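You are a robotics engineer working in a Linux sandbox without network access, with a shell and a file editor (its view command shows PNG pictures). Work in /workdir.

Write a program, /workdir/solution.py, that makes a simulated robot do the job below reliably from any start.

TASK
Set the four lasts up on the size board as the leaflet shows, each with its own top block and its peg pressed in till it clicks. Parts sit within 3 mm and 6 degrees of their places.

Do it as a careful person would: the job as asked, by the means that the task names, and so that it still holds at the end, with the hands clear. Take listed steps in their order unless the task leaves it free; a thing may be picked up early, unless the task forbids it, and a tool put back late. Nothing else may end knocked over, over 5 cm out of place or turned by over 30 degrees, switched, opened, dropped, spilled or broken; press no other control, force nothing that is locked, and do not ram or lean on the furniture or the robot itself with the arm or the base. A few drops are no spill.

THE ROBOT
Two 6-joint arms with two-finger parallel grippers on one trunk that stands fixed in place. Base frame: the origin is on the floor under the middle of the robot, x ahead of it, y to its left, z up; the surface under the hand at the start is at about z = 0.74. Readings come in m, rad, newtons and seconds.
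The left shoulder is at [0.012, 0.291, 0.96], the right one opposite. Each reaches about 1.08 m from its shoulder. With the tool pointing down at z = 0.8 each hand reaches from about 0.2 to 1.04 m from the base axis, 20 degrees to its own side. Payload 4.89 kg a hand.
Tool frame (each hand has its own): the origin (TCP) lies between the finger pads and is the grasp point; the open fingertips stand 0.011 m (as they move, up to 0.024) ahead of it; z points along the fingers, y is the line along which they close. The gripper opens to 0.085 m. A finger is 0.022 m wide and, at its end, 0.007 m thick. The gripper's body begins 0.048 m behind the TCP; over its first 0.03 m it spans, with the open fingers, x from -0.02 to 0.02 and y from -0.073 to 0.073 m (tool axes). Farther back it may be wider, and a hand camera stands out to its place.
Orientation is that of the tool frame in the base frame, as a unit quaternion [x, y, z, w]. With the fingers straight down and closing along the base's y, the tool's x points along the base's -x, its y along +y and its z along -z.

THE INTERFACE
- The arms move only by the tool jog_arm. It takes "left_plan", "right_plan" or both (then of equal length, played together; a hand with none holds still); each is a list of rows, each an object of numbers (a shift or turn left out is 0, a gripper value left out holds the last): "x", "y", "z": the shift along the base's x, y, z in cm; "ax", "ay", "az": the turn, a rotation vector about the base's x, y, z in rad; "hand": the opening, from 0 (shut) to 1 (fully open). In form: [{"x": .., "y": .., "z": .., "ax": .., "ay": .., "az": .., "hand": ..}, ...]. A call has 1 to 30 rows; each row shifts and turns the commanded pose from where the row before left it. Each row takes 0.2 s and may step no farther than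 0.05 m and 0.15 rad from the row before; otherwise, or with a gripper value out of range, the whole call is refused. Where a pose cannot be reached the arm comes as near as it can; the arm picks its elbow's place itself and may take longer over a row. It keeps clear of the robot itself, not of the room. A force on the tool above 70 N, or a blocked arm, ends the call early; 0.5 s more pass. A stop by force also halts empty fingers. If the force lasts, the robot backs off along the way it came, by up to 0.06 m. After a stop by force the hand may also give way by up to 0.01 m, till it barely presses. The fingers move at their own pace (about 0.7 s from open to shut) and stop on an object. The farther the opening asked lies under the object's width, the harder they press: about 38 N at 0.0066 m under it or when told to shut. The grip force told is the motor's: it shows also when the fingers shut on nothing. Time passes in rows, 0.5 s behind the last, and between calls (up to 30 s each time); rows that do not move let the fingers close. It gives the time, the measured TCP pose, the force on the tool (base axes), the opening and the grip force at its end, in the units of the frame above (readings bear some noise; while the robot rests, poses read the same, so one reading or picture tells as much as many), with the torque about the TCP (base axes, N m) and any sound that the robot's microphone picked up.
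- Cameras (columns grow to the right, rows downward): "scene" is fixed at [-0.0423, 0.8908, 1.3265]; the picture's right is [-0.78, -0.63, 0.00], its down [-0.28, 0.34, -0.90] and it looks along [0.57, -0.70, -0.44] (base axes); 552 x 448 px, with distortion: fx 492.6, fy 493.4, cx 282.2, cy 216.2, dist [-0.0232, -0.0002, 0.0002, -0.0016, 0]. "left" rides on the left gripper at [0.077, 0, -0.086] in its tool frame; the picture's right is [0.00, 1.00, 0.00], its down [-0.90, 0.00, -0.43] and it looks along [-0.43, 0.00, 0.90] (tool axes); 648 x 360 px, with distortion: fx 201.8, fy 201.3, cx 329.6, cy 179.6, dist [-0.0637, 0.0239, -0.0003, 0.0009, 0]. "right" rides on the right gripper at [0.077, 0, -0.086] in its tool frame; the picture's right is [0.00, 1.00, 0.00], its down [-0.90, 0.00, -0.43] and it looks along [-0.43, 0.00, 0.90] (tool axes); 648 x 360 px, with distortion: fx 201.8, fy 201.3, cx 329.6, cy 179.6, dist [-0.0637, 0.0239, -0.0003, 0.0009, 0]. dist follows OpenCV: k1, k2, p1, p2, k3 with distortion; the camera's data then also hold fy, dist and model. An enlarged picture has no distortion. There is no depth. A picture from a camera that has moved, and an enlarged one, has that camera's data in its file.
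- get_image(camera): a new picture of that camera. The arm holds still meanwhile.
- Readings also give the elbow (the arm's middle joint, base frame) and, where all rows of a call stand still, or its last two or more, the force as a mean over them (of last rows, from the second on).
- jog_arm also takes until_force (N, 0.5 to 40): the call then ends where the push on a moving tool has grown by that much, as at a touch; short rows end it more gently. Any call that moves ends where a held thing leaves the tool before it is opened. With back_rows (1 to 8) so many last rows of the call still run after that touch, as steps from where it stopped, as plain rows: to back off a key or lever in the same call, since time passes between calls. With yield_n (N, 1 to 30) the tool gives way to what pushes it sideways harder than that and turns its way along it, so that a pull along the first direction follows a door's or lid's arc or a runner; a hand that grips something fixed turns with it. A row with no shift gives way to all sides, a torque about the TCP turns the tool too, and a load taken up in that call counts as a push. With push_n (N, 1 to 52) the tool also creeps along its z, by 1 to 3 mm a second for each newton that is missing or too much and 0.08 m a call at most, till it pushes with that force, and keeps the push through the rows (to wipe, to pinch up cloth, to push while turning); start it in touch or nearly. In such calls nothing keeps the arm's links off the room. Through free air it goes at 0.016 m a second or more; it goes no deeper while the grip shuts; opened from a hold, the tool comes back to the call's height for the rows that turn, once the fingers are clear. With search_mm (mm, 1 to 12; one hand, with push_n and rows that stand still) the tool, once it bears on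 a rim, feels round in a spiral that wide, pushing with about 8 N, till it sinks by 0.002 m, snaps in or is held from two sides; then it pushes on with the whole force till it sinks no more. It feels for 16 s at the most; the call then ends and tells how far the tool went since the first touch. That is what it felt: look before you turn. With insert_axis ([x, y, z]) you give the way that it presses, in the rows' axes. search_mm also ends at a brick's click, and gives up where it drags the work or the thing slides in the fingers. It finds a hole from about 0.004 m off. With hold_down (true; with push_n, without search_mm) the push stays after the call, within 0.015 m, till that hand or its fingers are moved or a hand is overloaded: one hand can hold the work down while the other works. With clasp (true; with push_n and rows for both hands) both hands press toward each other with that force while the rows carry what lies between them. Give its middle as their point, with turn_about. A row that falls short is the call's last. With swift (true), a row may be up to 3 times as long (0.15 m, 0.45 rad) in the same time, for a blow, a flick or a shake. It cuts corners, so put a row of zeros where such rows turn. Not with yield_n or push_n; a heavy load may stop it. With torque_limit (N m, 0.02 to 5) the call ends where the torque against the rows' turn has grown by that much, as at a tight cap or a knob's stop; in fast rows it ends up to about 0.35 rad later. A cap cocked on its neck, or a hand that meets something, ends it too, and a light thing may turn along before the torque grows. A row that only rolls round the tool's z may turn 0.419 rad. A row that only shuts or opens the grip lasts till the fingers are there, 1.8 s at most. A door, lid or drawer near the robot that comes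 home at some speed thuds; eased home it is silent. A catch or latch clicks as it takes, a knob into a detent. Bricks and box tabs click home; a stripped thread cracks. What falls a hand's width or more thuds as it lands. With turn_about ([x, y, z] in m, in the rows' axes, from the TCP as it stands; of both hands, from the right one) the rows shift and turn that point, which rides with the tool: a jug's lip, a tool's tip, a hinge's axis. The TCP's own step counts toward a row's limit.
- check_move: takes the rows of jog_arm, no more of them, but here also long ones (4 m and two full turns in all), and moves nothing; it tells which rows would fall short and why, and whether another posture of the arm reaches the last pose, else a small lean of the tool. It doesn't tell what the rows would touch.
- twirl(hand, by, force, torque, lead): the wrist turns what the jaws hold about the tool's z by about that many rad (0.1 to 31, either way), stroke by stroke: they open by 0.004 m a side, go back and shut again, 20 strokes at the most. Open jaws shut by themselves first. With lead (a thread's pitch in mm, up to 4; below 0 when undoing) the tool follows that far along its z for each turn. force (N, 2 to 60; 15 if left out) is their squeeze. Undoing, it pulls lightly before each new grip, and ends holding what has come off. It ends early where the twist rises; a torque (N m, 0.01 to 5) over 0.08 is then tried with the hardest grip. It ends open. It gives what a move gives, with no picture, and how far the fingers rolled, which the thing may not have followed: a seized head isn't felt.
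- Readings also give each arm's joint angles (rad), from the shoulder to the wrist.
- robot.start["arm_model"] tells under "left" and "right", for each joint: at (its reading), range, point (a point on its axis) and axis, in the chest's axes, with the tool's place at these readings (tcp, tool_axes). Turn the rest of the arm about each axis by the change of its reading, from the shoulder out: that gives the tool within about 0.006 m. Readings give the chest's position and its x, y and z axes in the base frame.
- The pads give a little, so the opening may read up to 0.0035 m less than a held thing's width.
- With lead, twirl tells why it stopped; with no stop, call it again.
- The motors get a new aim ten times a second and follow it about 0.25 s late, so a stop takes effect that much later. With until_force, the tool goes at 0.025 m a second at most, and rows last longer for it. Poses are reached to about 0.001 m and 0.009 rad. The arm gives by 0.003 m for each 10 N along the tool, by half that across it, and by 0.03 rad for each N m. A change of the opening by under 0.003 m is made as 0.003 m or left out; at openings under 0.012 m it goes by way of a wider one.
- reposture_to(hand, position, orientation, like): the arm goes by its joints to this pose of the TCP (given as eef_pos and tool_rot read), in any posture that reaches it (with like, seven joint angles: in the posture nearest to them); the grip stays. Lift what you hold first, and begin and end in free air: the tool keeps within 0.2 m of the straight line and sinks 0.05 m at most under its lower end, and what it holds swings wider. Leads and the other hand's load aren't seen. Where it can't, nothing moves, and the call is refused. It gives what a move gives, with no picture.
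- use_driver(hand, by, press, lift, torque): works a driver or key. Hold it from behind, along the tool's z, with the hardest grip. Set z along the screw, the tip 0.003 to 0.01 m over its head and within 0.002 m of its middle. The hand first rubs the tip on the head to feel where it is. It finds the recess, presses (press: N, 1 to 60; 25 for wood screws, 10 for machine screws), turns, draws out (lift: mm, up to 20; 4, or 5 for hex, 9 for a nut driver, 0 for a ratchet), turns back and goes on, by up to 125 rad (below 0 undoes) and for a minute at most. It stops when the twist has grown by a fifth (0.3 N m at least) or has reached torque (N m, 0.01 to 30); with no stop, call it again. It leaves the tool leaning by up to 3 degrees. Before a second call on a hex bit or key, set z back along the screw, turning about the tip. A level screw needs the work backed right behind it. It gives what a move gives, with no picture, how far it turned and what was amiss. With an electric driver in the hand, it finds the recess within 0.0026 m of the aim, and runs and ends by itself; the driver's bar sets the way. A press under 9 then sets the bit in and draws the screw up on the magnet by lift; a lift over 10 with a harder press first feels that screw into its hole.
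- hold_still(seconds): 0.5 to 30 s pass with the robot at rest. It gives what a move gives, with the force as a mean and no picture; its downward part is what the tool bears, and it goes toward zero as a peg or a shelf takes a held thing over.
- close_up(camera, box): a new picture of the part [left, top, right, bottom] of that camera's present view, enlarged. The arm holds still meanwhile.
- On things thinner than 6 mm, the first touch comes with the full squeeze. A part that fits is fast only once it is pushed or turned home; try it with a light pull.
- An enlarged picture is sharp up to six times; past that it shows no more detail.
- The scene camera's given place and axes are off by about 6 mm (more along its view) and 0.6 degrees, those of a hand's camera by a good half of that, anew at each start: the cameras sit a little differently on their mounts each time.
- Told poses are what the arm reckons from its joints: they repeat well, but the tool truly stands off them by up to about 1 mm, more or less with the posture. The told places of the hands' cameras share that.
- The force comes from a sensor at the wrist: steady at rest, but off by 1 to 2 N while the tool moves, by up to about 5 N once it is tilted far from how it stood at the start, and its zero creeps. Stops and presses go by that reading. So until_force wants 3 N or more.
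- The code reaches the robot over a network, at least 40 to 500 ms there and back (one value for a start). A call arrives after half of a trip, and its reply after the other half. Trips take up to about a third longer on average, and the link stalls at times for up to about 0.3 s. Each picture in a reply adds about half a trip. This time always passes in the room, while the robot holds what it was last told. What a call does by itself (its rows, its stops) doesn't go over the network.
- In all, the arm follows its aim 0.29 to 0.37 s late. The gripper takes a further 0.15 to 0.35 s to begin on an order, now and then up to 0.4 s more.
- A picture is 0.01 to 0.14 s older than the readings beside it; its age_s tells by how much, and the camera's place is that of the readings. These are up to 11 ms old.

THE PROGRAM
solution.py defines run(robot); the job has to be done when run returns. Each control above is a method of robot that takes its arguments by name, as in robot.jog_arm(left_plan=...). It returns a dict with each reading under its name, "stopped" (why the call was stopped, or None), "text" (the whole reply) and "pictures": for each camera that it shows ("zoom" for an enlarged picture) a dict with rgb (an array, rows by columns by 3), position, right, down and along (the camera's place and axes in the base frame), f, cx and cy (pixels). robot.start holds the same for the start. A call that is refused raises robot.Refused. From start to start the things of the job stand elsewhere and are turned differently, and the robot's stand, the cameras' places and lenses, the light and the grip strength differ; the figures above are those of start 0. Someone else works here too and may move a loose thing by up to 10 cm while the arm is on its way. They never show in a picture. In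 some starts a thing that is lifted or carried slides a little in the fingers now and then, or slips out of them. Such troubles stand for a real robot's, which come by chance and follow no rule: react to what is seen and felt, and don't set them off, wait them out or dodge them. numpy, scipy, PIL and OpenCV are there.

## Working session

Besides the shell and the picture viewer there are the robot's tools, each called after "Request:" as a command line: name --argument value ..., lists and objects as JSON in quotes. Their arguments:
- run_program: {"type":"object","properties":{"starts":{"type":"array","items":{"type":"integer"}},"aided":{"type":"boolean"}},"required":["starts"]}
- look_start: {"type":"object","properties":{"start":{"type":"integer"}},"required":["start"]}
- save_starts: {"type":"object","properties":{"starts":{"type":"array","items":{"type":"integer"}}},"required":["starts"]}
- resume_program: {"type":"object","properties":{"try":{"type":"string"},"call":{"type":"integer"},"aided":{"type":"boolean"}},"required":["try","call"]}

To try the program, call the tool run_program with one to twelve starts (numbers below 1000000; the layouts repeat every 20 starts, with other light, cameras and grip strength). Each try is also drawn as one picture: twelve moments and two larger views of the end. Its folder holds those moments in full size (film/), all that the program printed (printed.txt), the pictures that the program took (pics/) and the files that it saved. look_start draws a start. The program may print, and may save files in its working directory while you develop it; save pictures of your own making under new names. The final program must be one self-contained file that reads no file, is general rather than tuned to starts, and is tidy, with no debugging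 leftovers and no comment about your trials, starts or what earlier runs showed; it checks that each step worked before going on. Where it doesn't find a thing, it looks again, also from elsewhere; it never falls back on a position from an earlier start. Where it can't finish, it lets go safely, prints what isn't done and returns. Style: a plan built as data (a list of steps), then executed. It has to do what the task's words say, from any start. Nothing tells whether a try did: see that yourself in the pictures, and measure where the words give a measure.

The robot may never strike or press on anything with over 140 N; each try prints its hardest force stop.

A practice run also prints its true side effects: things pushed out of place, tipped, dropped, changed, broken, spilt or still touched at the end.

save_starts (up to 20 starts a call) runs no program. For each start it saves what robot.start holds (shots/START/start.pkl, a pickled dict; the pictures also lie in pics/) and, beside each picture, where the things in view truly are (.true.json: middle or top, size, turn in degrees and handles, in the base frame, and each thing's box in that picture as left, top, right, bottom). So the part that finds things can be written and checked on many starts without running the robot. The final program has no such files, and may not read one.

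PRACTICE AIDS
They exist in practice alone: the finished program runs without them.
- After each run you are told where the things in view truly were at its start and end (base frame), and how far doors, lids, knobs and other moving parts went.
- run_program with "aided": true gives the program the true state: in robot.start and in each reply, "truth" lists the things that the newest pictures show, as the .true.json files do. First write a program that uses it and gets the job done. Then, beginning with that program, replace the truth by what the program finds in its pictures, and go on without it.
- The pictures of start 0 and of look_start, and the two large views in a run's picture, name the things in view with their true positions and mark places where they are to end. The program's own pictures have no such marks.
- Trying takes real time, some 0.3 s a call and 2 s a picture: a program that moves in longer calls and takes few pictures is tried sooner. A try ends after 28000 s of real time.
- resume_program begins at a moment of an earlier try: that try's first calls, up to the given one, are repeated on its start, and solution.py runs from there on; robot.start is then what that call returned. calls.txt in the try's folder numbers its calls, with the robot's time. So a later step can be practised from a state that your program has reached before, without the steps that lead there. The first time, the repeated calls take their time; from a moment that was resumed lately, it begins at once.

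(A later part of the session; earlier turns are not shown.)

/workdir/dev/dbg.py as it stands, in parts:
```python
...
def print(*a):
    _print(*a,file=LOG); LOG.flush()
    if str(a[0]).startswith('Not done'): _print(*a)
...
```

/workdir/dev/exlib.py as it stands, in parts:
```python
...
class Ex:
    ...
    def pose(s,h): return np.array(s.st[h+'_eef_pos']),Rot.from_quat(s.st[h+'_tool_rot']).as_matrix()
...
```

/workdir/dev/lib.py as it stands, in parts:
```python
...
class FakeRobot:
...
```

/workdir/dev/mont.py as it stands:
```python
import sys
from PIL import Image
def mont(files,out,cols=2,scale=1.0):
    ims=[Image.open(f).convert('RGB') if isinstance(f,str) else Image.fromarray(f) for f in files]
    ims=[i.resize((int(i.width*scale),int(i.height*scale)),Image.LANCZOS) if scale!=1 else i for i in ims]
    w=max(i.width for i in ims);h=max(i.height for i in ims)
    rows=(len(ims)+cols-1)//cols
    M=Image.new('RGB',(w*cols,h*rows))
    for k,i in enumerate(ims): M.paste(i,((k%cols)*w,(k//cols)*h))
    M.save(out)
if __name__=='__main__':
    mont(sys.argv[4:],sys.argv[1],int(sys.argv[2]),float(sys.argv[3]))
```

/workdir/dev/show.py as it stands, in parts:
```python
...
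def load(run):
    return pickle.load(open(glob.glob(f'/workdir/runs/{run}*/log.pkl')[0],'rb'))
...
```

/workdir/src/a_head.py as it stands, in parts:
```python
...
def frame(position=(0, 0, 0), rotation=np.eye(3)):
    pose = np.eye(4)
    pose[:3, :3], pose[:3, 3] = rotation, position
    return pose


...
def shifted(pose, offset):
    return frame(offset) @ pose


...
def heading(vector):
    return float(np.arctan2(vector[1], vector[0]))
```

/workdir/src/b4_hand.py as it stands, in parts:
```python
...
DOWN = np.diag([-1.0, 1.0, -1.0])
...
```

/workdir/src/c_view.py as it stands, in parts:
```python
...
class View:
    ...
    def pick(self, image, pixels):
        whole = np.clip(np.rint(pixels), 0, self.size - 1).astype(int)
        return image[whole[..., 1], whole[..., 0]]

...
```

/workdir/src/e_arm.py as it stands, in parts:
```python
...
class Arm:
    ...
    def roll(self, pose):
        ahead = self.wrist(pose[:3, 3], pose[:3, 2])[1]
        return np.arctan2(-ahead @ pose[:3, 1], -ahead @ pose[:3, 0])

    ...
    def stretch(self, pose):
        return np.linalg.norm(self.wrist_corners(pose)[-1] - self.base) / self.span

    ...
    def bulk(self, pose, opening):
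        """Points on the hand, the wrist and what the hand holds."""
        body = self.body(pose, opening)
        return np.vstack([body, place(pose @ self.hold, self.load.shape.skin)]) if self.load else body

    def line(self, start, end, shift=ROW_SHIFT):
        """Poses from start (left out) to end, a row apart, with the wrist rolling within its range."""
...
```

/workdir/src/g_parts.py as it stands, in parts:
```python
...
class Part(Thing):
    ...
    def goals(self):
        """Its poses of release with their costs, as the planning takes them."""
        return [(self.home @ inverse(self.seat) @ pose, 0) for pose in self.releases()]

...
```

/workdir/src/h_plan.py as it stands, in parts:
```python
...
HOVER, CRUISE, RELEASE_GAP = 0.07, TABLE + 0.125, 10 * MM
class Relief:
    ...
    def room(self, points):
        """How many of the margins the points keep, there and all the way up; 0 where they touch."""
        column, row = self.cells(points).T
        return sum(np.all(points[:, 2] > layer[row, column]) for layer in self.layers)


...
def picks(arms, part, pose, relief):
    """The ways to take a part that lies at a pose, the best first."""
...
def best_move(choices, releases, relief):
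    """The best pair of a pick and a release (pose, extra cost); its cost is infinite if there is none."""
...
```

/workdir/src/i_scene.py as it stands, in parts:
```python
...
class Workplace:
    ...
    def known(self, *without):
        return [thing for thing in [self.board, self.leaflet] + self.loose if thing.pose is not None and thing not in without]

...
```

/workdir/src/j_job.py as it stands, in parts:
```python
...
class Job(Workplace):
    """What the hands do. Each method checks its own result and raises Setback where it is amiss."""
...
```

```bash
cd /workdir && cat src/c_view.py src/d_fit.py; cat dev/dbg.py dev/odd.py dev/show.py dev/ed.py dev/plantest.py
```

```text
# ---------------------------------------------------------------- pictures

TABLE_COLOUR = np.array([100, 84.5, 73])


def soft(value, threshold, width):
    return np.clip((value - threshold) / width + 0.5, 0, 1)


def colour_balance(view):
    """The gains that give the bare table, which fills the upper part of a wide view, its own colour."""
    width, height = view.size
    return TABLE_COLOUR / np.median(view.rgb[:height // 2, width // 8:-width // 8], axis=(0, 1))


class View:
    """An undistorted picture with its camera's pose, and maps (cues) of what its pixels show."""

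    def __init__(self, picture, mount=np.eye(4), balance=(1, 1, 1)):
        axes = np.stack([picture[key] for key in ("right", "down", "along")], axis=1)
        self.told = frame(picture["position"], Rotation.from_matrix(axes).as_matrix())
        self.pose = self.told @ mount
        self.f, self.middle = picture["f"], np.array([picture["cx"], picture["cy"]])
        self.rgb = cv2.GaussianBlur(picture["rgb"].astype(np.float32), (0, 0), 0.7)
        self.size = np.array(self.rgb.shape[1::-1])
        self.balance = np.float32(balance)
        self.tool, self.fingers = np.eye(4), ()
        self.cues = {}

    @property
    def eye(self):
        return self.pose[:3, 3]

    def depth(self, points):
        return (points - self.eye) @ self.pose[:3, 2]

    def project(self, points):
        local = (points - self.eye) @ self.pose[:3, :3]
        return self.middle + self.f * local[..., :2] / np.maximum(local[..., 2:], 0.01)

    def on_plane(self, pixels, height):
        flat = (np.asarray(pixels) - self.middle) / self.f
        rays = flat @ self.pose[:3, :2].T + self.pose[:3, 2]
        return self.eye + rays * (height - self.eye[2]) / np.minimum(rays[..., 2:], -0.05)

    def shows(self, pixels):
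        return np.all((pixels > 2) & (pixels < self.size - 3), axis=-1)

    def behind_hand(self, points):
        back = inverse(self.tool)
        eye = place(back, self.eye)
        rays = place(back, points) - eye + 1e-9
        hidden = np.zeros(len(points), bool)
        for low, high in self.fingers:
            near, far = np.sort([(low - MM - eye) / rays, (high + MM - eye) / rays], axis=0)
            hidden |= (near.max(axis=1) < np.minimum(far.min(axis=1), 1)) & (far.min(axis=1) > 0)
        return hidden

    def pick(self, image, pixels):
        whole = np.clip(np.rint(pixels), 0, self.size - 1).astype(int)
        return image[whole[..., 1], whole[..., 0]]

    def sample(self, image, pixels):
        return cv2.remap(image, np.float32(pixels), None, cv2.INTER_LINEAR, borderMode=cv2.BORDER_REPLICATE)

    def patches(self, name):
        """The connected patches in which a cue is strong: the middle and the number of pixels of each."""
        masks = [np.uint8(self.cue(name) > 0.5)]
        if name == "white":    # a white head and its bright shaft run together; opening parts them
            size = int(1.2 * HEAD_RADIUS * self.f / np.linalg.norm(self.on_plane(self.size / 2, TABLE) - self.eye)) | 1
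            masks.append(cv2.morphologyEx(masks[0], cv2.MORPH_OPEN, cv2.getStructuringElement(cv2.MORPH_ELLIPSE, (size, size))))
        found = []
        for mask in masks:
            _, _, stats, middles = cv2.connectedComponentsWithStats(mask)
            found += [(middle, count) for middle, count in zip(middles[1:], stats[1:, cv2.CC_STAT_AREA])
                      if count >= 12 and not any(np.linalg.norm(middle - other) < 2 for other, _ in found)]
        return found

    def cue(self, name):
        if not self.cues:
            r, g, b = np.moveaxis(np.log(self.rgb * self.balance + 6), 2, 0)
            light = (r + g + b) / 3
            spread = np.maximum(np.maximum(r, g), b) - np.minimum(np.minimum(r, g), b)
            self.cues = {
                "light": light * 1.5,
                "green": soft(np.minimum(g - r, g - b), 0.13, 0.2),
                "red": soft(np.minimum(r - g, r - b), 0.62, 0.25),
                "blue": soft(np.minimum(b - r, (b - g) * 1.5), 0.35, 0.25),
                "yellow": soft(g - b, 0.72, 0.25) * soft(r - g, -0.08, 0.1) * soft(g - r, -0.42, 0.1),
                "white": soft(-spread, -0.15, 0.1) * soft(light, 4.88, 0.2),
                "paper": soft(-spread, -0.19, 0.1) * soft(light, np.percentile(light[::4, ::4], 96) - 0.28, 0.1),
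                "steel": soft(-spread, -0.19, 0.1),
                "wood": soft(g - b, 0.24, 0.1) * soft(r - g, 0.05, 0.1),
            }
        return self.cues[name]

    def outline(self, shape, pose, spacing):
        """The shape's visible lines: points, their pixels, outward normals in the picture, cues,
        and whether each is on the silhouette."""
        eye = place(inverse(pose), self.eye)
        edge, fraction = shape.rim(eye, spacing)
        start, end = np.moveaxis(shape.points[shape.edges[edge]], 1, 0)
        points, tangents = start + fraction[:, None] * (end - start), unit(end - start)
        cues = shape.paints[shape.own_face[edge]]
        outward = unit(np.cross(eye - points, tangents))
        keep = shape.rimmed & ~shape.hides(eye, points - 0.7 * MM * outward + 3 * (points - eye), 0)
        points, tangents, cues, rim_count = points[keep], tangents[keep], cues[keep], keep.sum()
        if shape.marks:
            spots, along, normals, names = shape.marks
            keep = (np.einsum("ij,ij->i", normals, unit(eye - spots)) > 0.2) | ~normals.any(axis=1)
            keep &= ~shape.hides(eye, spots) & (np.linalg.norm(np.cross(along, unit(eye - spots)), axis=1) > 0.4)
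            points, tangents, cues = (np.concatenate(pair) for pair in (
                (points, spots[keep]), (tangents, along[keep]), (cues, names[keep])))
        pixels = self.project(place(pose, points))
        run = unit(self.project(place(pose, points + MM * tangents)) - pixels)
        return points, pixels, np.stack([-run[:, 1], run[:, 0]], axis=1), cues, np.arange(len(cues)) < rim_count

    def trace(self, pixels, normals, cues, reach):
        """For each pixel, how far along its normal the cue's edge lies (nan where there is none)."""
        steps = np.arange(-int(reach) - 4, int(reach) + 5)
        lines = pixels[:, None] + steps[None, :, None] * normals[:, None]
        colours = self.sample(self.rgb, lines)
        fall = np.zeros((len(pixels), len(steps) - 6))
        for name in set(cues):
            rows = cues == name
            if name in ("shade", "paper", "steel", "white", "wood"):
                logs = np.log(colours[rows] + 10)
                fall[rows] = 2.5 * np.abs(logs[:, 1:-5] + logs[:, 2:-4] - logs[:, 4:-2] - logs[:, 5:-1]).max(axis=2) / 2
                if name == "steel":    # its own edge is faint, and the edge of a glint has steel outside it, too
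                    fall[rows] = np.minimum(1.5 * fall[rows], 1 - 0.6 * self.sample(self.cue(name), lines[rows])[:, 5:-1] + 0.01 * fall[rows])
            else:
                value = self.sample(self.cue(name), lines[rows])
                fall[rows] = (value[:, :-6] + value[:, 1:-5] + value[:, 2:-4]
                              - value[:, 4:-2] - value[:, 5:-1] - value[:, 6:]) / 3
        peak = (fall[:, 1:-1] >= fall[:, :-2]) & (fall[:, 1:-1] >= fall[:, 2:])
        merit = np.minimum(fall[:, 1:-1], 1) * peak * (1 - 0.5 * (steps[4:-4] / (reach + 1)) ** 2)
        best, rows = merit.argmax(axis=1) + 4, np.arange(len(pixels))
        around = colours[rows[:, None], best[:, None] + np.arange(-3, 4)]
        change = around[:, 0] - around[:, -1]
        share = np.einsum("nkc,nc->nk", around - around[:, -1:], change) / ((change ** 2).sum(axis=1)[:, None] + 1)
        offset = steps[best] + np.clip(share, 0, 1).sum(axis=1) - 3.5
        found = (merit.max(axis=1) > 0.3) & self.shows(pixels + offset[:, None] * normals)
        return np.where(found, offset, np.nan)


# ---------------------------------------------------------------- fitting shapes to pictures

Edges = namedtuple("Edges", "points misses slopes expected seen pixel")
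Fit = namedtuple("Fit", "pose score seen")


def freedom(shifts, turns, axes=np.eye(3), lever=np.zeros(3)):
    """The twists that a fit may use: how far a thing may lie off along and about each of the axes.

    lever leads from the point about which it turns to its centre.
    """
    turns = np.diag(turns) @ axes.T
    return np.block([[np.diag(shifts) @ axes.T, np.zeros((3, 3))], [np.cross(turns, lever), turns]])


ON_TABLE = freedom((0.03, 0.03, 0), (0, 0, 0.5))
NEARLY_THERE = freedom((2 * MM, 2 * MM, 0), (0, 0, 0.01))
ANY_WAY = freedom((0.02, 0.02, 0.01), (0.3, 0.3, 0.5))


def behind(view, points, things):
    """Which of the points lie behind one of the things."""
    hidden = np.zeros(len(points), bool)
    for thing in things:
        back = inverse(thing.pose)
        eye, local = place(back, view.eye), place(back, points)
        near = np.linalg.norm(np.cross(unit(local - eye), thing.shape.centre - eye), axis=1) < thing.shape.radius
        if near.any():
            hidden[near] |= thing.shape.hides(eye, local[near])
    return hidden


def match_edges(view, shape, pose, reach, others=()):
    """Pairs the shape's lines with the picture's edges within reach. One green thing shows against
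    another by its shade alone; an edge of shade need not show at all, and one of steel may not."""
    pixel = max(view.depth(place(pose, shape.centre)), 0.05) / view.f
    points, pixels, normals, cues, on_rim = view.outline(shape, pose, max(3 * pixel, shape.radius / 28))
    points = place(pose, points)
    beyond = view.eye + 3 * (points + MM * normals @ view.pose[:3, :2].T - view.eye)
    green = [thing for thing in others if "green" in thing.shape.paints and "green" in shape.paints]
    cues = np.where(on_rim & behind(view, beyond, green), "shade", cues)
    keep = view.shows(pixels) & ~view.behind_hand(points) & ~behind(view, points, others)
    seen, offsets = keep.sum() / max(len(keep), 1), np.full(len(keep), np.nan)
    if keep.any():
        offsets[keep] = view.trace(pixels[keep], normals[keep], cues[keep], max(reach / pixel, 2))
    expected = np.select([~keep, ~np.isnan(offsets), cues == "shade", cues == "steel"], [0, 1, 0, 0.4], 1).sum()
    keep &= ~np.isnan(offsets)
    slant = np.einsum("ij,ij->i", normals, pixels - view.middle) / view.f
    slopes = normals @ view.pose[:3, :2].T - slant[:, None] * view.pose[:3, 2]
    return Edges(points[keep], (offsets * view.depth(points) / view.f)[keep], slopes[keep], expected, seen, pixel)


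def robust_solve(jacobian, misses, scale, so_far, trust):
    """The step, in units of the prior, that best closes the misses.

    Outliers count little, and all the misses together count as trust independent ones.
    """
    step = np.zeros(jacobian.shape[1])
    for width in (2 * scale, scale, scale, 0.6 * scale):
        weights = (1 + ((misses - jacobian @ step) / width) ** 2) ** -1.5 / (0.3 * MM) ** 2 * min(1, trust / len(misses))
        weighted = jacobian.T * weights
        step = np.linalg.solve(weighted @ jacobian + np.eye(len(step)), weighted @ misses - so_far)
    return step


def fit(shape, pose, views, twists, reaches, others):
    """Moves the shape onto the edges in the views.

    score: the share of its lines in sight that lie on one; seen: how many whole outlines' worth were in sight.
    """
    so_far = np.zeros(len(twists))
    for reach in reaches:
        centre = place(pose, shape.centre)
        matches = [match_edges(view, shape, pose, reach, others) for view in views]
        points, misses, slopes = (np.concatenate([match[k] for match in matches]) for k in range(3))
        if len(misses) < 8:
            return Fit(pose, 0.0, 0.0)
        pixel = max(match.pixel for match in matches)
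        jacobian = np.c_[slopes, np.cross(points - centre, slopes)] @ twists.T
        step = robust_solve(jacobian, misses, max(reach / 2, pixel), so_far, 20)
        so_far += step
        twist = step @ twists
        pose = shifted(turned(pose, twist[3:], centre), twist[:3])
    close = np.abs(misses - jacobian @ step) < max(0.7 * MM, 1.2 * pixel)
    return Fit(pose, close.sum() / (sum(match.expected for match in matches) + 3), sum(match.seen for match in matches))


def calibrate(shape, pose, views):
    """From views of a fixed shape: its pose, and the camera's true pose in its told one."""
    mount, so_far = np.eye(4), np.zeros(12)
    spread = np.r_[0.03, 0.03, 0, 0, 0, 0.2, 3 * [6 * MM], 3 * [0.01]]
    for reach in MM * np.array([12, 10, 6, 4, 2, 1.5, 1.5]):
        centre, rows, misses, expected = place(pose, shape.centre), [], [], 0
        for view in views:
            view.pose = view.told @ mount
            edges = match_edges(view, shape, pose, reach)
            points, slopes, axes = edges.points, edges.slopes, view.pose[:3, :3]
            rows.append(np.c_[slopes, np.cross(points - centre, slopes),
                              -slopes @ axes, -np.cross(points - view.eye, slopes) @ axes] * spread)
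            misses.append(edges.misses)
            expected += edges.expected
        misses = np.concatenate(misses)
        if len(misses) < 100:
            return Fit(pose, 0.0, 0.0), mount
        step = robust_solve(np.vstack(rows), misses, max(reach / 2, MM), so_far, 60)
        so_far += step
        step = step * spread
        pose = shifted(turned(pose, step[3:6], centre), step[:3])
        mount = mount @ frame(step[6:9], turn(step[9:]))
    return Fit(pose, np.sum(np.abs(misses) < 1.2 * MM) / expected, 1.0), mount


def guesses(view, shape, paint, rest, others=()):
    """Likely poses of a shape at rest, from the patches of one of its paints: (likeness, pose) each."""
    spins = frame(), *(frame(rotation=turn(angle * Z)) for angle in np.radians(np.arange(5, 360, 5)))
    poses = np.array(spins) @ rest
    skins, normals = (np.einsum("yij,nj->yni", poses[:, :3, :3], vectors)
                      for vectors in (shape.skin, shape.normals[shape.skin_face]))
    skins += poses[:, None, :3, 3]
    paints = shape.paints[shape.skin_face]
    height = skins[0, paints == paint, 2].mean()

    def footprint(origins, name):
        """Where the skin points of one paint fall in the picture, and how many pixels each covers."""
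        points = skins[:, paints == name] + origins[:, None]
        facing = np.maximum(np.einsum("ynd,ynd->yn", normals[:, paints == name], view.eye - points), 1e-6)
        return view.project(points), facing * view.f ** 2 / np.abs(view.depth(points)) ** 3 * shape.areas.sum() / len(paints)

    found = []
    for middle, count in view.patches(paint):
        spot = view.on_plane(middle, height)
        origins = (spot - skins[:, paints == paint].mean(axis=1)) * (1, 1, 0)
        pixels, areas = footprint(origins, paint)
        if not areas.sum(axis=1).min() / 4 < count < 2 * areas.sum(axis=1).max() or behind(view, spot[None], others)[0]:
            continue
        for _ in range(2):
            origins += spot - view.on_plane(np.einsum("yn,ynd->yd", areas, pixels) / areas.sum(axis=1)[:, None], height)
            pixels, areas = footprint(origins, paint)
        likeness = np.ones(len(poses))
        for name in set(paints):
            pixels, areas = footprint(origins, name)
            covered = (np.where(view.shows(pixels), view.pick(view.cue(name), pixels), 0.4) * areas).sum(axis=1)
            likeness *= 0.1 + covered / (areas.sum(axis=1) + (name == paint) * np.maximum(count - covered, 0))
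        peaks = np.flatnonzero(likeness >= np.maximum(np.roll(likeness, 1), np.roll(likeness, -1)))
        found += [(likeness[k], shifted(poses[k], origins[k])) for k in peaks[np.argsort(-likeness[peaks])][:4]]
    return found


import pickle,time,sys
np.set_printoptions(suppress=True,precision=2,linewidth=200)
REC=[]; QUIET=[0]; LOG=open('dbg.txt','w'); _print=print; LAST={}
def print(*a):
    _print(*a,file=LOG); LOG.flush()
    if str(a[0]).startswith('Not done'): _print(*a)
class Proxy:
    def __init__(s,r): s._r=r
    def __getattr__(s,k):
        v=getattr(s._r,k)
        if k in('close_up','jog_arm','hold_still'):
            def f(*a,**kw):
                r=v(*a,**kw); LAST['n']=LAST.get('n',0)+1; LAST['t']=r.get('t',LAST.get('t'))
                if k=='close_up': LAST['truth']=r.get('truth')
                if 'push_n' in kw: print('  push',kw['push_n'],[round(r[h+'_eef_pos'][2]*1000,1) for h in HANDS if h+'_plan' in kw])
                return r
            return f
        return v
def d6(a,b):
    d=difference(a,b); return np.r_[d[:3]*1000,np.degrees(d[3:])].round(1)
def s6(a,b): return ' '.join('%g'%(x+0) for x in d6(a,b))
_pic=Arm.picture
_vi=View.__init__
def vi(self,picture,*a): _vi(self,picture,*a); self.raw=picture['rgb']; self.n=None
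View.__init__=vi
def picture(self,points):
    before=self.pose
    v=_pic(self,points); v.n=len(REC); REC.append(dict(side=self.side,pic=dict(rgb=cv2.imencode('.png',np.uint8(v.raw))[1],position=v.told[:3,3],right=v.told[:3,0],down=v.told[:3,1],along=v.told[:3,2],f=v.f,cx=v.middle[0],cy=v.middle[1]),tool=v.tool,opening=self.opening,mount=self.mount,balance=self.balance,hold=self.hold,load=self.load and self.load.name,poses=[t.pose for t in [JOB.board,JOB.leaflet]+JOB.loose],fitted=[t.fitted for t in [JOB.board,JOB.leaflet]+JOB.loose],truth=LAST.get('truth'),fits=[],track=d6(before,self.pose),call=LAST['n'])); return v
Arm.picture=picture
_re=Thing.refit
def refit(self,pose,views,others,twists=ON_TABLE,reach=None,shape=None):
    f=_re(self,pose,views,others,twists,reach,shape); who=sys._getframe(1).f_code.co_name
    if who in('confirm','take_aim'):
        REC[views[0].n]['fits'].append((who,self.name,pose,f.pose)); print('  #%d %s %s %.2f %.2f'%(views[0].n,who,self.name.split()[-1],f.score,f.seen),s6(pose,f.pose))
    if who in('refit','seated','<genexpr>'): QUIET.append((f,pose,self))
    return f
Thing.refit=refit
_mh=Job.measure_hold
def mh(self,arm,*a):
    h=arm.hold; del QUIET[:]
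    view,shown=_mh(self,arm,*a)
    c=frame(place(inverse(h),(0,0,0.013))); REC[view.n]['fits'].append(('hold',arm.load.name,arm.pose@h,arm.pose@arm.hold))
    print('  #%d hold %.2f/%.2f'%(view.n,QUIET[0][0].score,max(q[0].score for q in QUIET)),s6(h@c,arm.hold@c),'open %.1f'%(arm.opening*1000),'' if shown else 'UNSEEN')
    return view,shown
Job.measure_hold=mh
_se=Workplace.seated
def se(self,part,views):
    del QUIET[:]; r=_se(self,part,views)
    own=[q for q in QUIET if q[2] is part]
    if own:
        f,seat,_=max(own,key=lambda q:q[0].score); c=frame(part.shape.centre)
        if f.seen>0:
            print('  #%d seated %s %s base %.2f own %.2f'%(views[0].n,part.name,r or 'NO',QUIET[0][0].score,f.score),s6(seat@c,f.pose@c))
            for v in views: REC[v.n]['fits'].append(('seated',part.name,seat,f.pose))
    return r
Workplace.seated=se
_feel=Arm.feel_down
def feel(self,depth,*a,**k):
    p=self.pose; t=_feel(self,depth,*a,**k); who=sys._getframe(1).f_code.co_name
    if who!='pick_up' or t: print('  feel',who,t,'left %.1f'%((depth+self.pose[2,3]-p[2,3])*1000),self.force)
    return t
Arm.feel_down=feel
_note=Arm.note
def note(self,reply):
    _note(self,reply)
    for line in reply['text'].splitlines():
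        if 'heard' in line: print('  SOUND',line[:100],repr(reply.get('heard')))
    if reply['stopped'] and 'as much as was asked' not in reply['stopped']: print('  STOP',reply['stopped'][:90],self.pose[:3,3],'t',reply['t'])
Arm.note=note
_pu=Job.pick_up
def pu(self,part,pick):
    g=pick.grip; print('==',part.name,pick.arm.side,'cost %.1f tilt %d cam %s w %.0f'%(pick.cost,np.degrees(angle_between((part.pose@g.onto)[:3,2],-Z)),'t' if g.held[0,0]>0 else 'h',g.width*1000),part.centre.round(3),'t',LAST['t'],'call',LAST['n'])
    return _pu(self,part,pick)
Job.pick_up=pu
_find=Workplace.find
def find(self,thing,views,fallen=False):
    r=_find(self,thing,views,fallen)
    if fallen or not r or sys._getframe(1).f_code.co_name=='review':
        print('  find',thing.name,r,[v.n for v in views],(thing.centre.round(3).tolist(),'up',thing.pose[2,:3]) if r else '')
        if r:
            for v in views: REC[v.n]['fits'].append(('find',thing.name,thing.pose,thing.pose))
    return r
Workplace.find=find
_wi=Workplace.__init__
def wi(self,robot):
    global JOB; JOB=self; _wi(self,robot)
Workplace.__init__=wi
_run=run
def run(robot):
    try: _run(Proxy(robot))
    finally: pickle.dump(REC,open('log.pkl','wb'))
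import sys,glob,re
for d in sorted(sum((glob.glob(f'/workdir/runs/{a}*') for a in sys.argv[1:]),[])):
    print('#####',d.split('/')[-1]); head=None; push=[]; prev=None; rep=0
    for l in open(d+'/dbg.txt'):
        l=l.rstrip(); w=l.split(); odd=True
        if l.startswith('=='): head=l; odd=float(w[w.index('cost')+1])>4.5
        elif w[0]=='push': last=w[1]; odd=False
        elif w[0]=='SOUND' and 'snap' in l: push.append(locals().get('last')); odd=False
        elif w[0]=='feel': x=float(w[4]); odd=(w[1]=='put_in' and (x>(15 if 'peg' in head else 4.8) or (w[2]=='False' and 'peg' not in head))) or w[1] not in('put_in','press')
        elif len(w)>2 and w[1]=='hold':
            v=[abs(float(x)) for x in w[3:9]]; odd=max(v[:3])>2 or max(v[3:])>2.8 or float(w[2].split('/')[1])<0.66 or 'UNSEEN' in l
        elif len(w)>2 and w[1] in('confirm','take_aim'): v=[abs(float(x)) for x in w[5:8]]; odd=float(w[3])<0.66 or max(v)>2.3
        elif len(w)>2 and w[1]=='seated': i=w.index('own'); odd='NO' in w or float(w[i+1])<0.66 or ('peg' not in l and max(abs(float(x)) for x in w[i+2:i+5])>2.1)
        elif l.startswith('Not done'): odd=False
        if odd:
            if head and head!=prev: print(head.replace('top block','block')); prev=head
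            if l!=head: print(l[:150])
    print('   snaps at',*push)
import sys
sys.path.insert(0,'/workdir/dev')
from lib import *
class RT:
    pass
SH={}
def shape_of(name):
    if name not in SH:
        c=name.split()[0]
        SH[name]=board_shape() if name=='board' else leaflet_shape() if name=='leaflet' else holder_shape() if 'holder' in name else last_shape(c) if 'last' in name else block_shape(c) if 'block' in name else peg_shape(c)
    return SH[name]
NAMES=['board','leaflet']+[c+' last' for c in COLOURS]+['peg holder']*2+[c+' top block' for c in COLOURS]+[c+' peg' for c in COLOURS]
def load(run):
    return pickle.load(open(glob.glob(f'/workdir/runs/{run}*/log.pkl')[0],'rb'))
def view_of(r):
    p=dict(r['pic']); p['rgb']=cv2.imdecode(p['rgb'],1); v=View(p,r['mount'],r['balance']); v.tool=r['tool']; v.fingers=finger_boxes(r['opening']); return v
def things_of(r,without=()):
    out=[]
    for n,p in zip(NAMES,r['poses']):
        if p is not None and n not in without:
            t=Thing(n,shape_of(n),None); t.pose=p; out.append(t)
    return out
if __name__=='__main__':
    L=load(sys.argv[1]); ims=[]; plain='plain' in sys.argv
    for a in sys.argv[2:]:
        if not a.isdigit(): continue
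        r=L[int(a)]; v=view_of(r)
        im=draw(v,[] if plain else [(shape_of(n),q) for _,n,p,q in r['fits']])
        cv2.putText(im,a,(5,20),0,0.7,(255,255,255),2); ims.append(im)
    mont(ims,'/workdir/pics/a.png',2 if len(ims)<=6 else 3,1.0 if len(ims)<=6 else 0.75)
def sub(path,old,new):
    path='/workdir/src/'+path if '/' not in path else path
    s=open(path).read(); assert s.count(old)==1,(path,old[:60],s.count(old)); open(path,'w').write(s.replace(old,new))
exec(open('dev/lib.py').read())
def scene(n):
    P=pickle.load(open('/workdir/dev/prep.pkl','rb'))[n]['P']; return P
board=Thing('board',board_shape(),'wood'); leaf=Thing('leaflet',leaflet_shape(),'paper'); H=[Thing('holder',holder_shape(),'wood') for _ in 'ab']
L=[Last(c,board) for c in COLOURS]; Bk=[Block(c,l) for c,l in zip(COLOURS,L)]; Pg=[Peg(c,b) for c,b in zip(COLOURS,Bk)]
things=[board,leaf]+H+L+Bk+Pg
import os
cache=pickle.load(open('dev/poses.pkl','rb')) if os.path.exists('dev/poses.pkl') else {}
for n in map(int,sys.argv[1:]):
    if n not in cache:
        S,V,P=survey_set(n); board.pose=P['board']; known=[board]
        for t in [leaf]+L+H+Bk+Pg:
            def allowed(p):
                c=place(p,t.shape.centre); l=place(inverse(board.pose),c)[:2]
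                return np.all(l>TABLE_LOW-0.1)&np.all(l<TABLE_HIGH) and not any(k.name==t.name and np.linalg.norm(k.centre-c)<0.05 for k in known)
            t.pose=t.search([v for v in V if (v.tag=='leaflet')==(t.name=='leaflet')],known,[shifted(r,TABLE*Z) for r in t.rests],allowed).pose; known.append(t)
        cache[n]=[t.pose for t in things]; pickle.dump(cache,open('dev/poses.pkl','wb'))
    for t,p in zip(things,cache[n]): t.pose=p
    R=FakeRobot(n); arms=[Arm(R,h) for h in HANDS]; o=[]; t0=time.time()
    for p in L+Bk+Pg:
        rel=Relief(board,[t for t in things if t is not p]); ch=picks(arms,p,p.pose,rel); m=best_move(ch,[(p.base.pose@r,0) for r in p.releases()],rel); tag=''
        if m.cost>5:
            m2=stopover_move(arms,ch,p,p.centre,board,rel)
            if m2.cost<m.cost: m=m2; tag='*'
        nm=p.name[0]+p.name.split()[-1][0].upper()
        if not m.pick: o.append(nm+' NONE')
        elif m.cost>2.9 or tag: g=m.pick.grip; o.append('%s%s%s%.1f/%d/%d%s'%(tag,nm,m.pick.arm.side[0],m.cost,np.degrees(angle_between((p.pose@g.onto)[:3,2],-Z)),np.degrees(angle_between((m.release@g.held)[:3,2],-Z)),'w%.0f'%(g.width*1000)+('' if 0 else 'k' if g.onto is not g.held and abs(g.onto-g.held).max()>0.01 else '')))
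        p.pose=p.base.pose@p.seat
    print(n,'%.1fs'%(time.time()-t0),*o,flush=True)
```

```bash
cd /workdir && ls runs | tail -20; python3 dev/odd.py 017_start50 | head -80; nproc; free -g
```

```text
011_start34
011_start35
011_start36
011_start37
011_start38
011_start39
012_start40
013_start40
013_start43
013_start44
013_start55
014_start40
015_start43
015_start44
015_start55
016_start44
017_start44
017_start46
017_start50
017_start55
##### 017_start50
== white last left cost 0.0 tilt 0 cam t w 58 [0.51 0.34 0.76] t 76.8 call 36
  feel put_in False left 2.6 [0.  0.4 1.8]
== blue last right cost 0.4 tilt 15 cam t w 54 [ 0.87 -0.24  0.76] t 116.0 call 56
  #22 confirm last 0.07 1.00 -0.5 -4.5 0 0 0 9
Setback: the blue last is not where it was
  find blue last True [23, 24] ([0.912, -0.18, 0.76], 'up', array([0., 0., 1.]))
== yellow last left cost 1.7 tilt 0 cam h w 50 [0.94 0.46 0.76] t 177.1 call 87
  STOP stopped in row 5 (left hand): the held thing left the tool; the commanded pose is now the  [0.94 0.46 0.84] t 200.7
Setback: the left hand did not get where it was sent (stopped in row 5 (left hand): the held thing left the tool; the commanded pose is now the measur
  #31 seated yellow last NO base 0.94 own 0.21 0.3 12.6 -0.2 0 -0.2 -19.2
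  find yellow last True [31, 32] ([0.943, 0.459, 0.759], 'up', array([0., 0., 1.]))
== yellow last left cost 1.7 tilt 0 cam h w 50 [0.94 0.46 0.76] t 212.1 call 102
  STOP stopped in row 5 (left hand): the held thing left the tool; the commanded pose is now the  [0.94 0.46 0.84] t 228.5
Setback: the left hand did not get where it was sent (stopped in row 5 (left hand): the held thing left the tool; the commanded pose is now the measur
  #34 seated yellow last NO base 0.92 own 0.21 -4 11.8 0 0.4 -1.7 -16.7
  find yellow last True [34, 35] ([0.938, 0.454, 0.759], 'up', array([0., 0., 1.]))
== yellow last left cost 1.6 tilt 0 cam h w 50 [0.94 0.45 0.76] t 239.7 call 117
  feel put_in False left 2.7 [-0.8 -0.4  3.3]
== red last left cost 2.4 tilt 0 cam h w 46 [ 0.71 -0.21  0.76] t 271.1 call 136
Setback: there is no free way for the left hand
Setback: there is no free way for the left hand
Setback: there is no free way for the left hand
Setback: there is no free way for the left hand
Setback: there is no free way for the left hand
Setback: there is no free way for the left hand
Setback: there is no free way for the left hand
Setback: there is no free way for the left hand
Setback: there is no free way for the left hand
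Setback: there is no free way for the left hand
   snaps at
2
               total        used        free      shared  buff/cache   available
Mem:               3           0           3           0           0           3
Swap:              0           0           0
```

```bash
cd /workdir && cat dev/lib.py | head -80; tail -30 runs/017_start50/calls.txt | cut -c1-220; ls runs/017_start50 runs/017_start50/pics | head -40
```

```text
import glob,sys,pickle,time
sys.path.insert(0,'/workdir/dev')
from mont import mont
for _f in sorted(glob.glob('/workdir/src/*.py')): exec(compile(open(_f).read(),_f,'exec'))
np.set_printoptions(suppress=True,linewidth=200,precision=4)
def draw(view,items,gain=None,im=None):
    if im is None:
        im=view.rgb; im=np.clip(im*(gain or 110/np.median(im.max(2))*0.9),0,255).astype(np.uint8)
    for shape,pose in items:
        e=match_edges(view,shape,pose,1.5*MM)
        for p in view.outline(shape,pose,max(3*e.pixel,shape.radius/28))[1]: cv2.circle(im,(int(p[0]*8),int(p[1]*8)),6,(255,0,255),-1,cv2.LINE_AA,3)
        for p,q in zip(view.project(e.points),e.misses):
            cv2.circle(im,(int(p[0]*8),int(p[1]*8)),8,(255,0,255) if np.isnan(q) else (255,255,0) if abs(q)<max(0.7*MM,1.2*e.pixel) else (255,0,0),-1,cv2.LINE_AA,3)
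    return im
import json
def start_views(s,cams=('left','right')):
    d=pickle.load(open(f'/workdir/shots/{s}/start.pkl','rb')); out=[]
    for h in cams:
        p=dict(d['pictures'][h]); K=np.array([[p['f'],0,p['cx']],[0,p['fy'],p['cy']],[0,0,1]]); K2=np.array([[p['f']*.96,0,p['cx']],[0,p['f']*.96,p['cy']],[0,0,1]])
        p['rgb']=cv2.undistort(p['rgb'],K,np.array(p['dist']),None,K2); p['f']*=.96
        v=View(p)
        if h!='scene': v.tool=frame(d[h+'_eef_pos'],Rotation.from_quat(d[h+'_tool_rot']).as_matrix()); v.fingers=finger_boxes(0.085)
        out.append(v)
    return out
def truth(s):
    T={}
    for c in ['scene','left','right']:
        for t in json.load(open(f'/workdir/shots/{s%20}/pics/000_{c}.true.json'))['things']: T[tname(t)]=t
    return T
def tname(t):
    n=t['name']
    if 'peg' in n: return {60:'red',63:'yellow',66:'blue',69:'white'}[round(t['size'][2]*1000)]+' peg'
    if 'leaflet' in n: return 'leaflet'
    return n.split('-')[0]+(' last' if 'toed' in n else ' block')
class FakeRobot:
    def __init__(s,n): s.start=pickle.load(open(f'/workdir/shots/{n%20}/start.pkl','rb'))
def load_survey(path):
    L=pickle.load(open(path,'rb')); out={}
    for h in HANDS:
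        R=[l for l in L if l['side']==h]; bal=colour_balance(View(R[0]['pic']))
        for l in R:
            v=l['v']=View(l['pic'],np.eye(4),bal); v.tool=l['tool']; v.fingers=finger_boxes(l['opening']); v.tag=l['tag']; v.side=h
        out[h]=[l['v'] for l in R]
    return out
def board_seed(v,B):
    px=v.patches('wood')[0]; (cx,cy),size,ang=cv2.minAreaRect(np.float32(v.on_plane(px,TABLE+BOARD_SIZE[2])[:,:2])); fits=[]
    for k in range(4):
        R=turn(Z*(np.radians(ang)+k*np.pi/2)); fits.append(fit(B,frame(np.r_[cx,cy,TABLE]-R[:,0]*BOARD_SIZE[0]/2,R),[v],reaches=(20,12,8,5,3)))
    return max(fits,key=lambda f:f.score)
def board_seed(v,B):
    G=sorted(guesses(v,B,'wood',frame(TABLE*Z)),key=lambda g:-g[0])[:4]
    return max([fit(B,p,[v],reaches=(25,15,10,6,4,3)) for _,p in G],key=lambda f:f.score)
class Th:
    def __init__(s,name,shape,paint,rests): s.name,s.shape,s.paint,s.rests,s.pose=name,shape,paint,rests,None
def all_things():
    up=frame(TABLE*Z); T=[Th('leaflet',leaflet_shape(),'paper',[up])]
    T+=[Th(c+' last',last_shape(c),c,[up]) for c in COLOURS]
    T+=[Th('holder',holder_shape(),'wood',[up]) for _ in 'ab']
    T+=[Th(c+' block',block_shape(c),c,[frame((TABLE-SCALE[c]*SEAT)*Z)]) for c in COLOURS]
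    for c in COLOURS:
        L=shaft_length(c); sh=peg_shape(c); R=turn(Y*(np.pi/2-np.arctan2(HEAD_RADIUS-SHAFT_RADIUS,L-3.5*MM)))
        T.append(Th(c+' peg',sh,c,[frame((TABLE+HOLDER_FLOOR+L)*Z),frame((TABLE-(sh.points@R.T)[:,2].min())*Z,R)]))
    return T
def true_err(t,pose,tr):
    P=t.shape.points; mid=place(pose,(P.min(0)+P.max(0))/2); d=np.linalg.norm(mid-tr['centre'])*1000
    if 'peg' in t.name: return d,0
    return d,np.degrees(wrap(heading(pose[:3,0])-np.radians(tr['yaw']+(90 if t.name=='leaflet' else 0))))
def survey_set(n):
    D=pickle.load(open('/workdir/dev/prep.pkl','rb'))[n]; S=load_survey('/workdir/'+D['path'])
    for h in HANDS:
        for v in S[h]: v.pose=v.told@D['M'][h]
    return S,[v for h in HANDS for v in S[h] if v.tag in('survey','leaflet')],D['P']

def block_shape(c): return block_shapes(c)[0]
108 224.6 s jog_arm
109 226.8 s jog_arm
110 228.5 s jog_arm
111 229.4 s jog_arm
112 230.6 s jog_arm
113 232.5 s jog_arm
114 234.8 s jog_arm
115 234.8 s close_up
116 239.7 s jog_arm
117 239.8 s close_up
118 241.4 s jog_arm
119 242.7 s jog_arm
120 247.4 s jog_arm
121 247.5 s close_up
122 248.7 s jog_arm
123 252.4 s jog_arm
124 254.4 s jog_arm
125 256.1 s jog_arm
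126 256.2 s close_up
127 261.9 s jog_arm
128 261.9 s close_up
129 263.7 s jog_arm
130 263.8 s close_up
131 265.0 s jog_arm
132 266.7 s jog_arm
133 268.5 s jog_arm
134 270.2 s jog_arm
135 271.1 s jog_arm
136 271.2 s close_up
137 279.1 s jog_arm
runs/017_start50:
calls.txt
dbg.txt
film
film.png
log.pkl
pics
printed.txt
solution.py

runs/017_start50/pics:
000_left.json
000_left.png
000_right.json
000_right.png
000_scene.json
000_scene.png
004_zoom.json
004_zoom.png
007_zoom.json
007_zoom.png
009_zoom.json
009_zoom.png
012_zoom.json
012_zoom.png
014_zoom.json
014_zoom.png
017_zoom.json
017_zoom.png
019_zoom.json
019_zoom.png
022_zoom.json
022_zoom.png
024_zoom.json
024_zoom.png
028_zoom.json
028_zoom.png
031_zoom.json
031_zoom.png
033_zoom.json
```

```bash
cd /workdir && cat > dev/state.py <<'EOF'
import sys
sys.path.insert(0,'/workdir/dev')
from show import *
def job_at(run,k,start):
    L=load(run); r=L[k]; R=FakeRobot(start); job=Job(R)
    for t,p,f in zip([job.board,job.leaflet]+job.loose,r['poses'],r['fitted']): t.pose,t.fitted=p,f
    for arm in job.arms:
        if arm.side==r['side']: arm.pose=r['tool']; arm.opening=r['opening']; arm.mount=r['mount']
        else: arm.pose=frame((0.33, 0.55 * arm.outward, 1.08), DOWN)
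    return job,L
EOF
cat > /tmp/t1.py <<'EOF'
import sys; sys.path.insert(0,'/workdir/dev')
from state import *
job,L=job_at('017_start50',-1,50)
for t in job.known(): print(t.name,t.centre, np.degrees(heading(t.pose[:3,0])))
part=job.lasts[3]; rel=job.relief(part)
ch=picks(job.arms,part,part.pose,rel)
for c in ch[:8]:
    m=best_move([c],part.goals(),rel)
    print(c.arm.side,c.cost,c.grip.width,m.cost, c.arm.roll(part.pose@c.grip.onto))
m=best_move(ch,part.goals(),rel); arm=m.pick.arm
goal=shifted(part.pose@m.pick.grip.onto,HOVER*Z); print(arm.pose[:3,3],goal[:3,3],arm.roll(arm.pose),arm.roll(goal))
relief=job.relief()
for p in arm.line(arm.pose,goal,0.04): print(p[:3,3],arm.stretch(p),relief.room(arm.bulk(p,0.07)),arm.bulk(p,0.07)[:,2].min())
EOF
python3 /tmp/t1.py
```

```text
board [0.7327 0.0896 0.747 ] 0.12790943079553202
leaflet [1.011  0.1256 0.8288] -0.8199735997147106
white last [ 0.7348 -0.0407  0.772 ] -0.0243354801500145
blue last [0.7291 0.0491 0.7705] 0.2744449081694106
yellow last [0.722  0.1368 0.7686] 0.3137017145648142
red last [ 0.7062 -0.2062  0.7574] 32.841266564369796
peg holder [0.767  0.5238 0.758 ] -178.26957332520914
peg holder [ 0.7679 -0.3433  0.758 ] 179.07318851784615
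white top block [ 0.6658 -0.3789  0.7569] -158.84700273351677
blue top block [0.7868 0.427  0.7558] 128.1678973429802
yellow top block [ 0.9989 -0.1586  0.7546] 87.23139632926917
red top block [0.7024 0.3612 0.7534] -82.1357464760631
white peg [0.7951 0.5233 0.7951] -178.28859668710498
blue peg [ 0.7402 -0.3432  0.793 ] 18.238445268865394
yellow peg [ 0.6785 -0.103   0.7477] 35.71427768592106
red peg [0.6284 0.6107 0.7478] -97.66581387217065
right 0.3873672174531837 0.046031746031746035 inf -2.693683608726592
right 0.7 0.046031746031746035 inf 0.44790904486320154
right 0.938963826873162 0.046031746031746035 inf -2.7459217079276015
right 1.1471204110179591 0.046031746031746035 inf 0.39567094566219174
left 1.6646153389671365 0.046031746031746035 inf -1.9521109998197255
right 2.334391859904388 0.022222222222222223 inf -2.667289903450837
left 2.3646153389671367 0.046031746031746035 3.3646153389671367 1.1894816537700676
right 2.5511043880110775 0.046031746031746035 inf -2.8095375833578156
[0.7234 0.1392 0.8401] [ 0.7083 -0.2032  0.8405] 0.21811707003934755 1.1894816537700676
[0.7219 0.1049 0.8401] 0.7711486927955229 2 0.823572261815453
[0.7204 0.0707 0.8402] 0.7886457507377039 2 0.8236372391260776
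[0.7189 0.0364 0.8402] 0.807715564337674 2 0.8237061439885056
[0.7174 0.0022 0.8403] 0.8282638853626069 1 0.8237789324507111
[ 0.7159 -0.032   0.8403] 0.8501973507363806 3 0.8238555297622737
[ 0.7143 -0.0663  0.8404] 0.8734247312758293 0 0.8239358179616799
[ 0.7128 -0.1005  0.8404] 0.8978579009608354 1 0.8240196251976901
[ 0.7113 -0.1348  0.8404] 0.9234125485922688 3 0.8241067171018288
[ 0.7098 -0.169   0.8405] 0.950008662455779 3 0.8241967904023962
[ 0.7083 -0.2032  0.8405] 0.9775708226144104 3 0.8242894688668082
```

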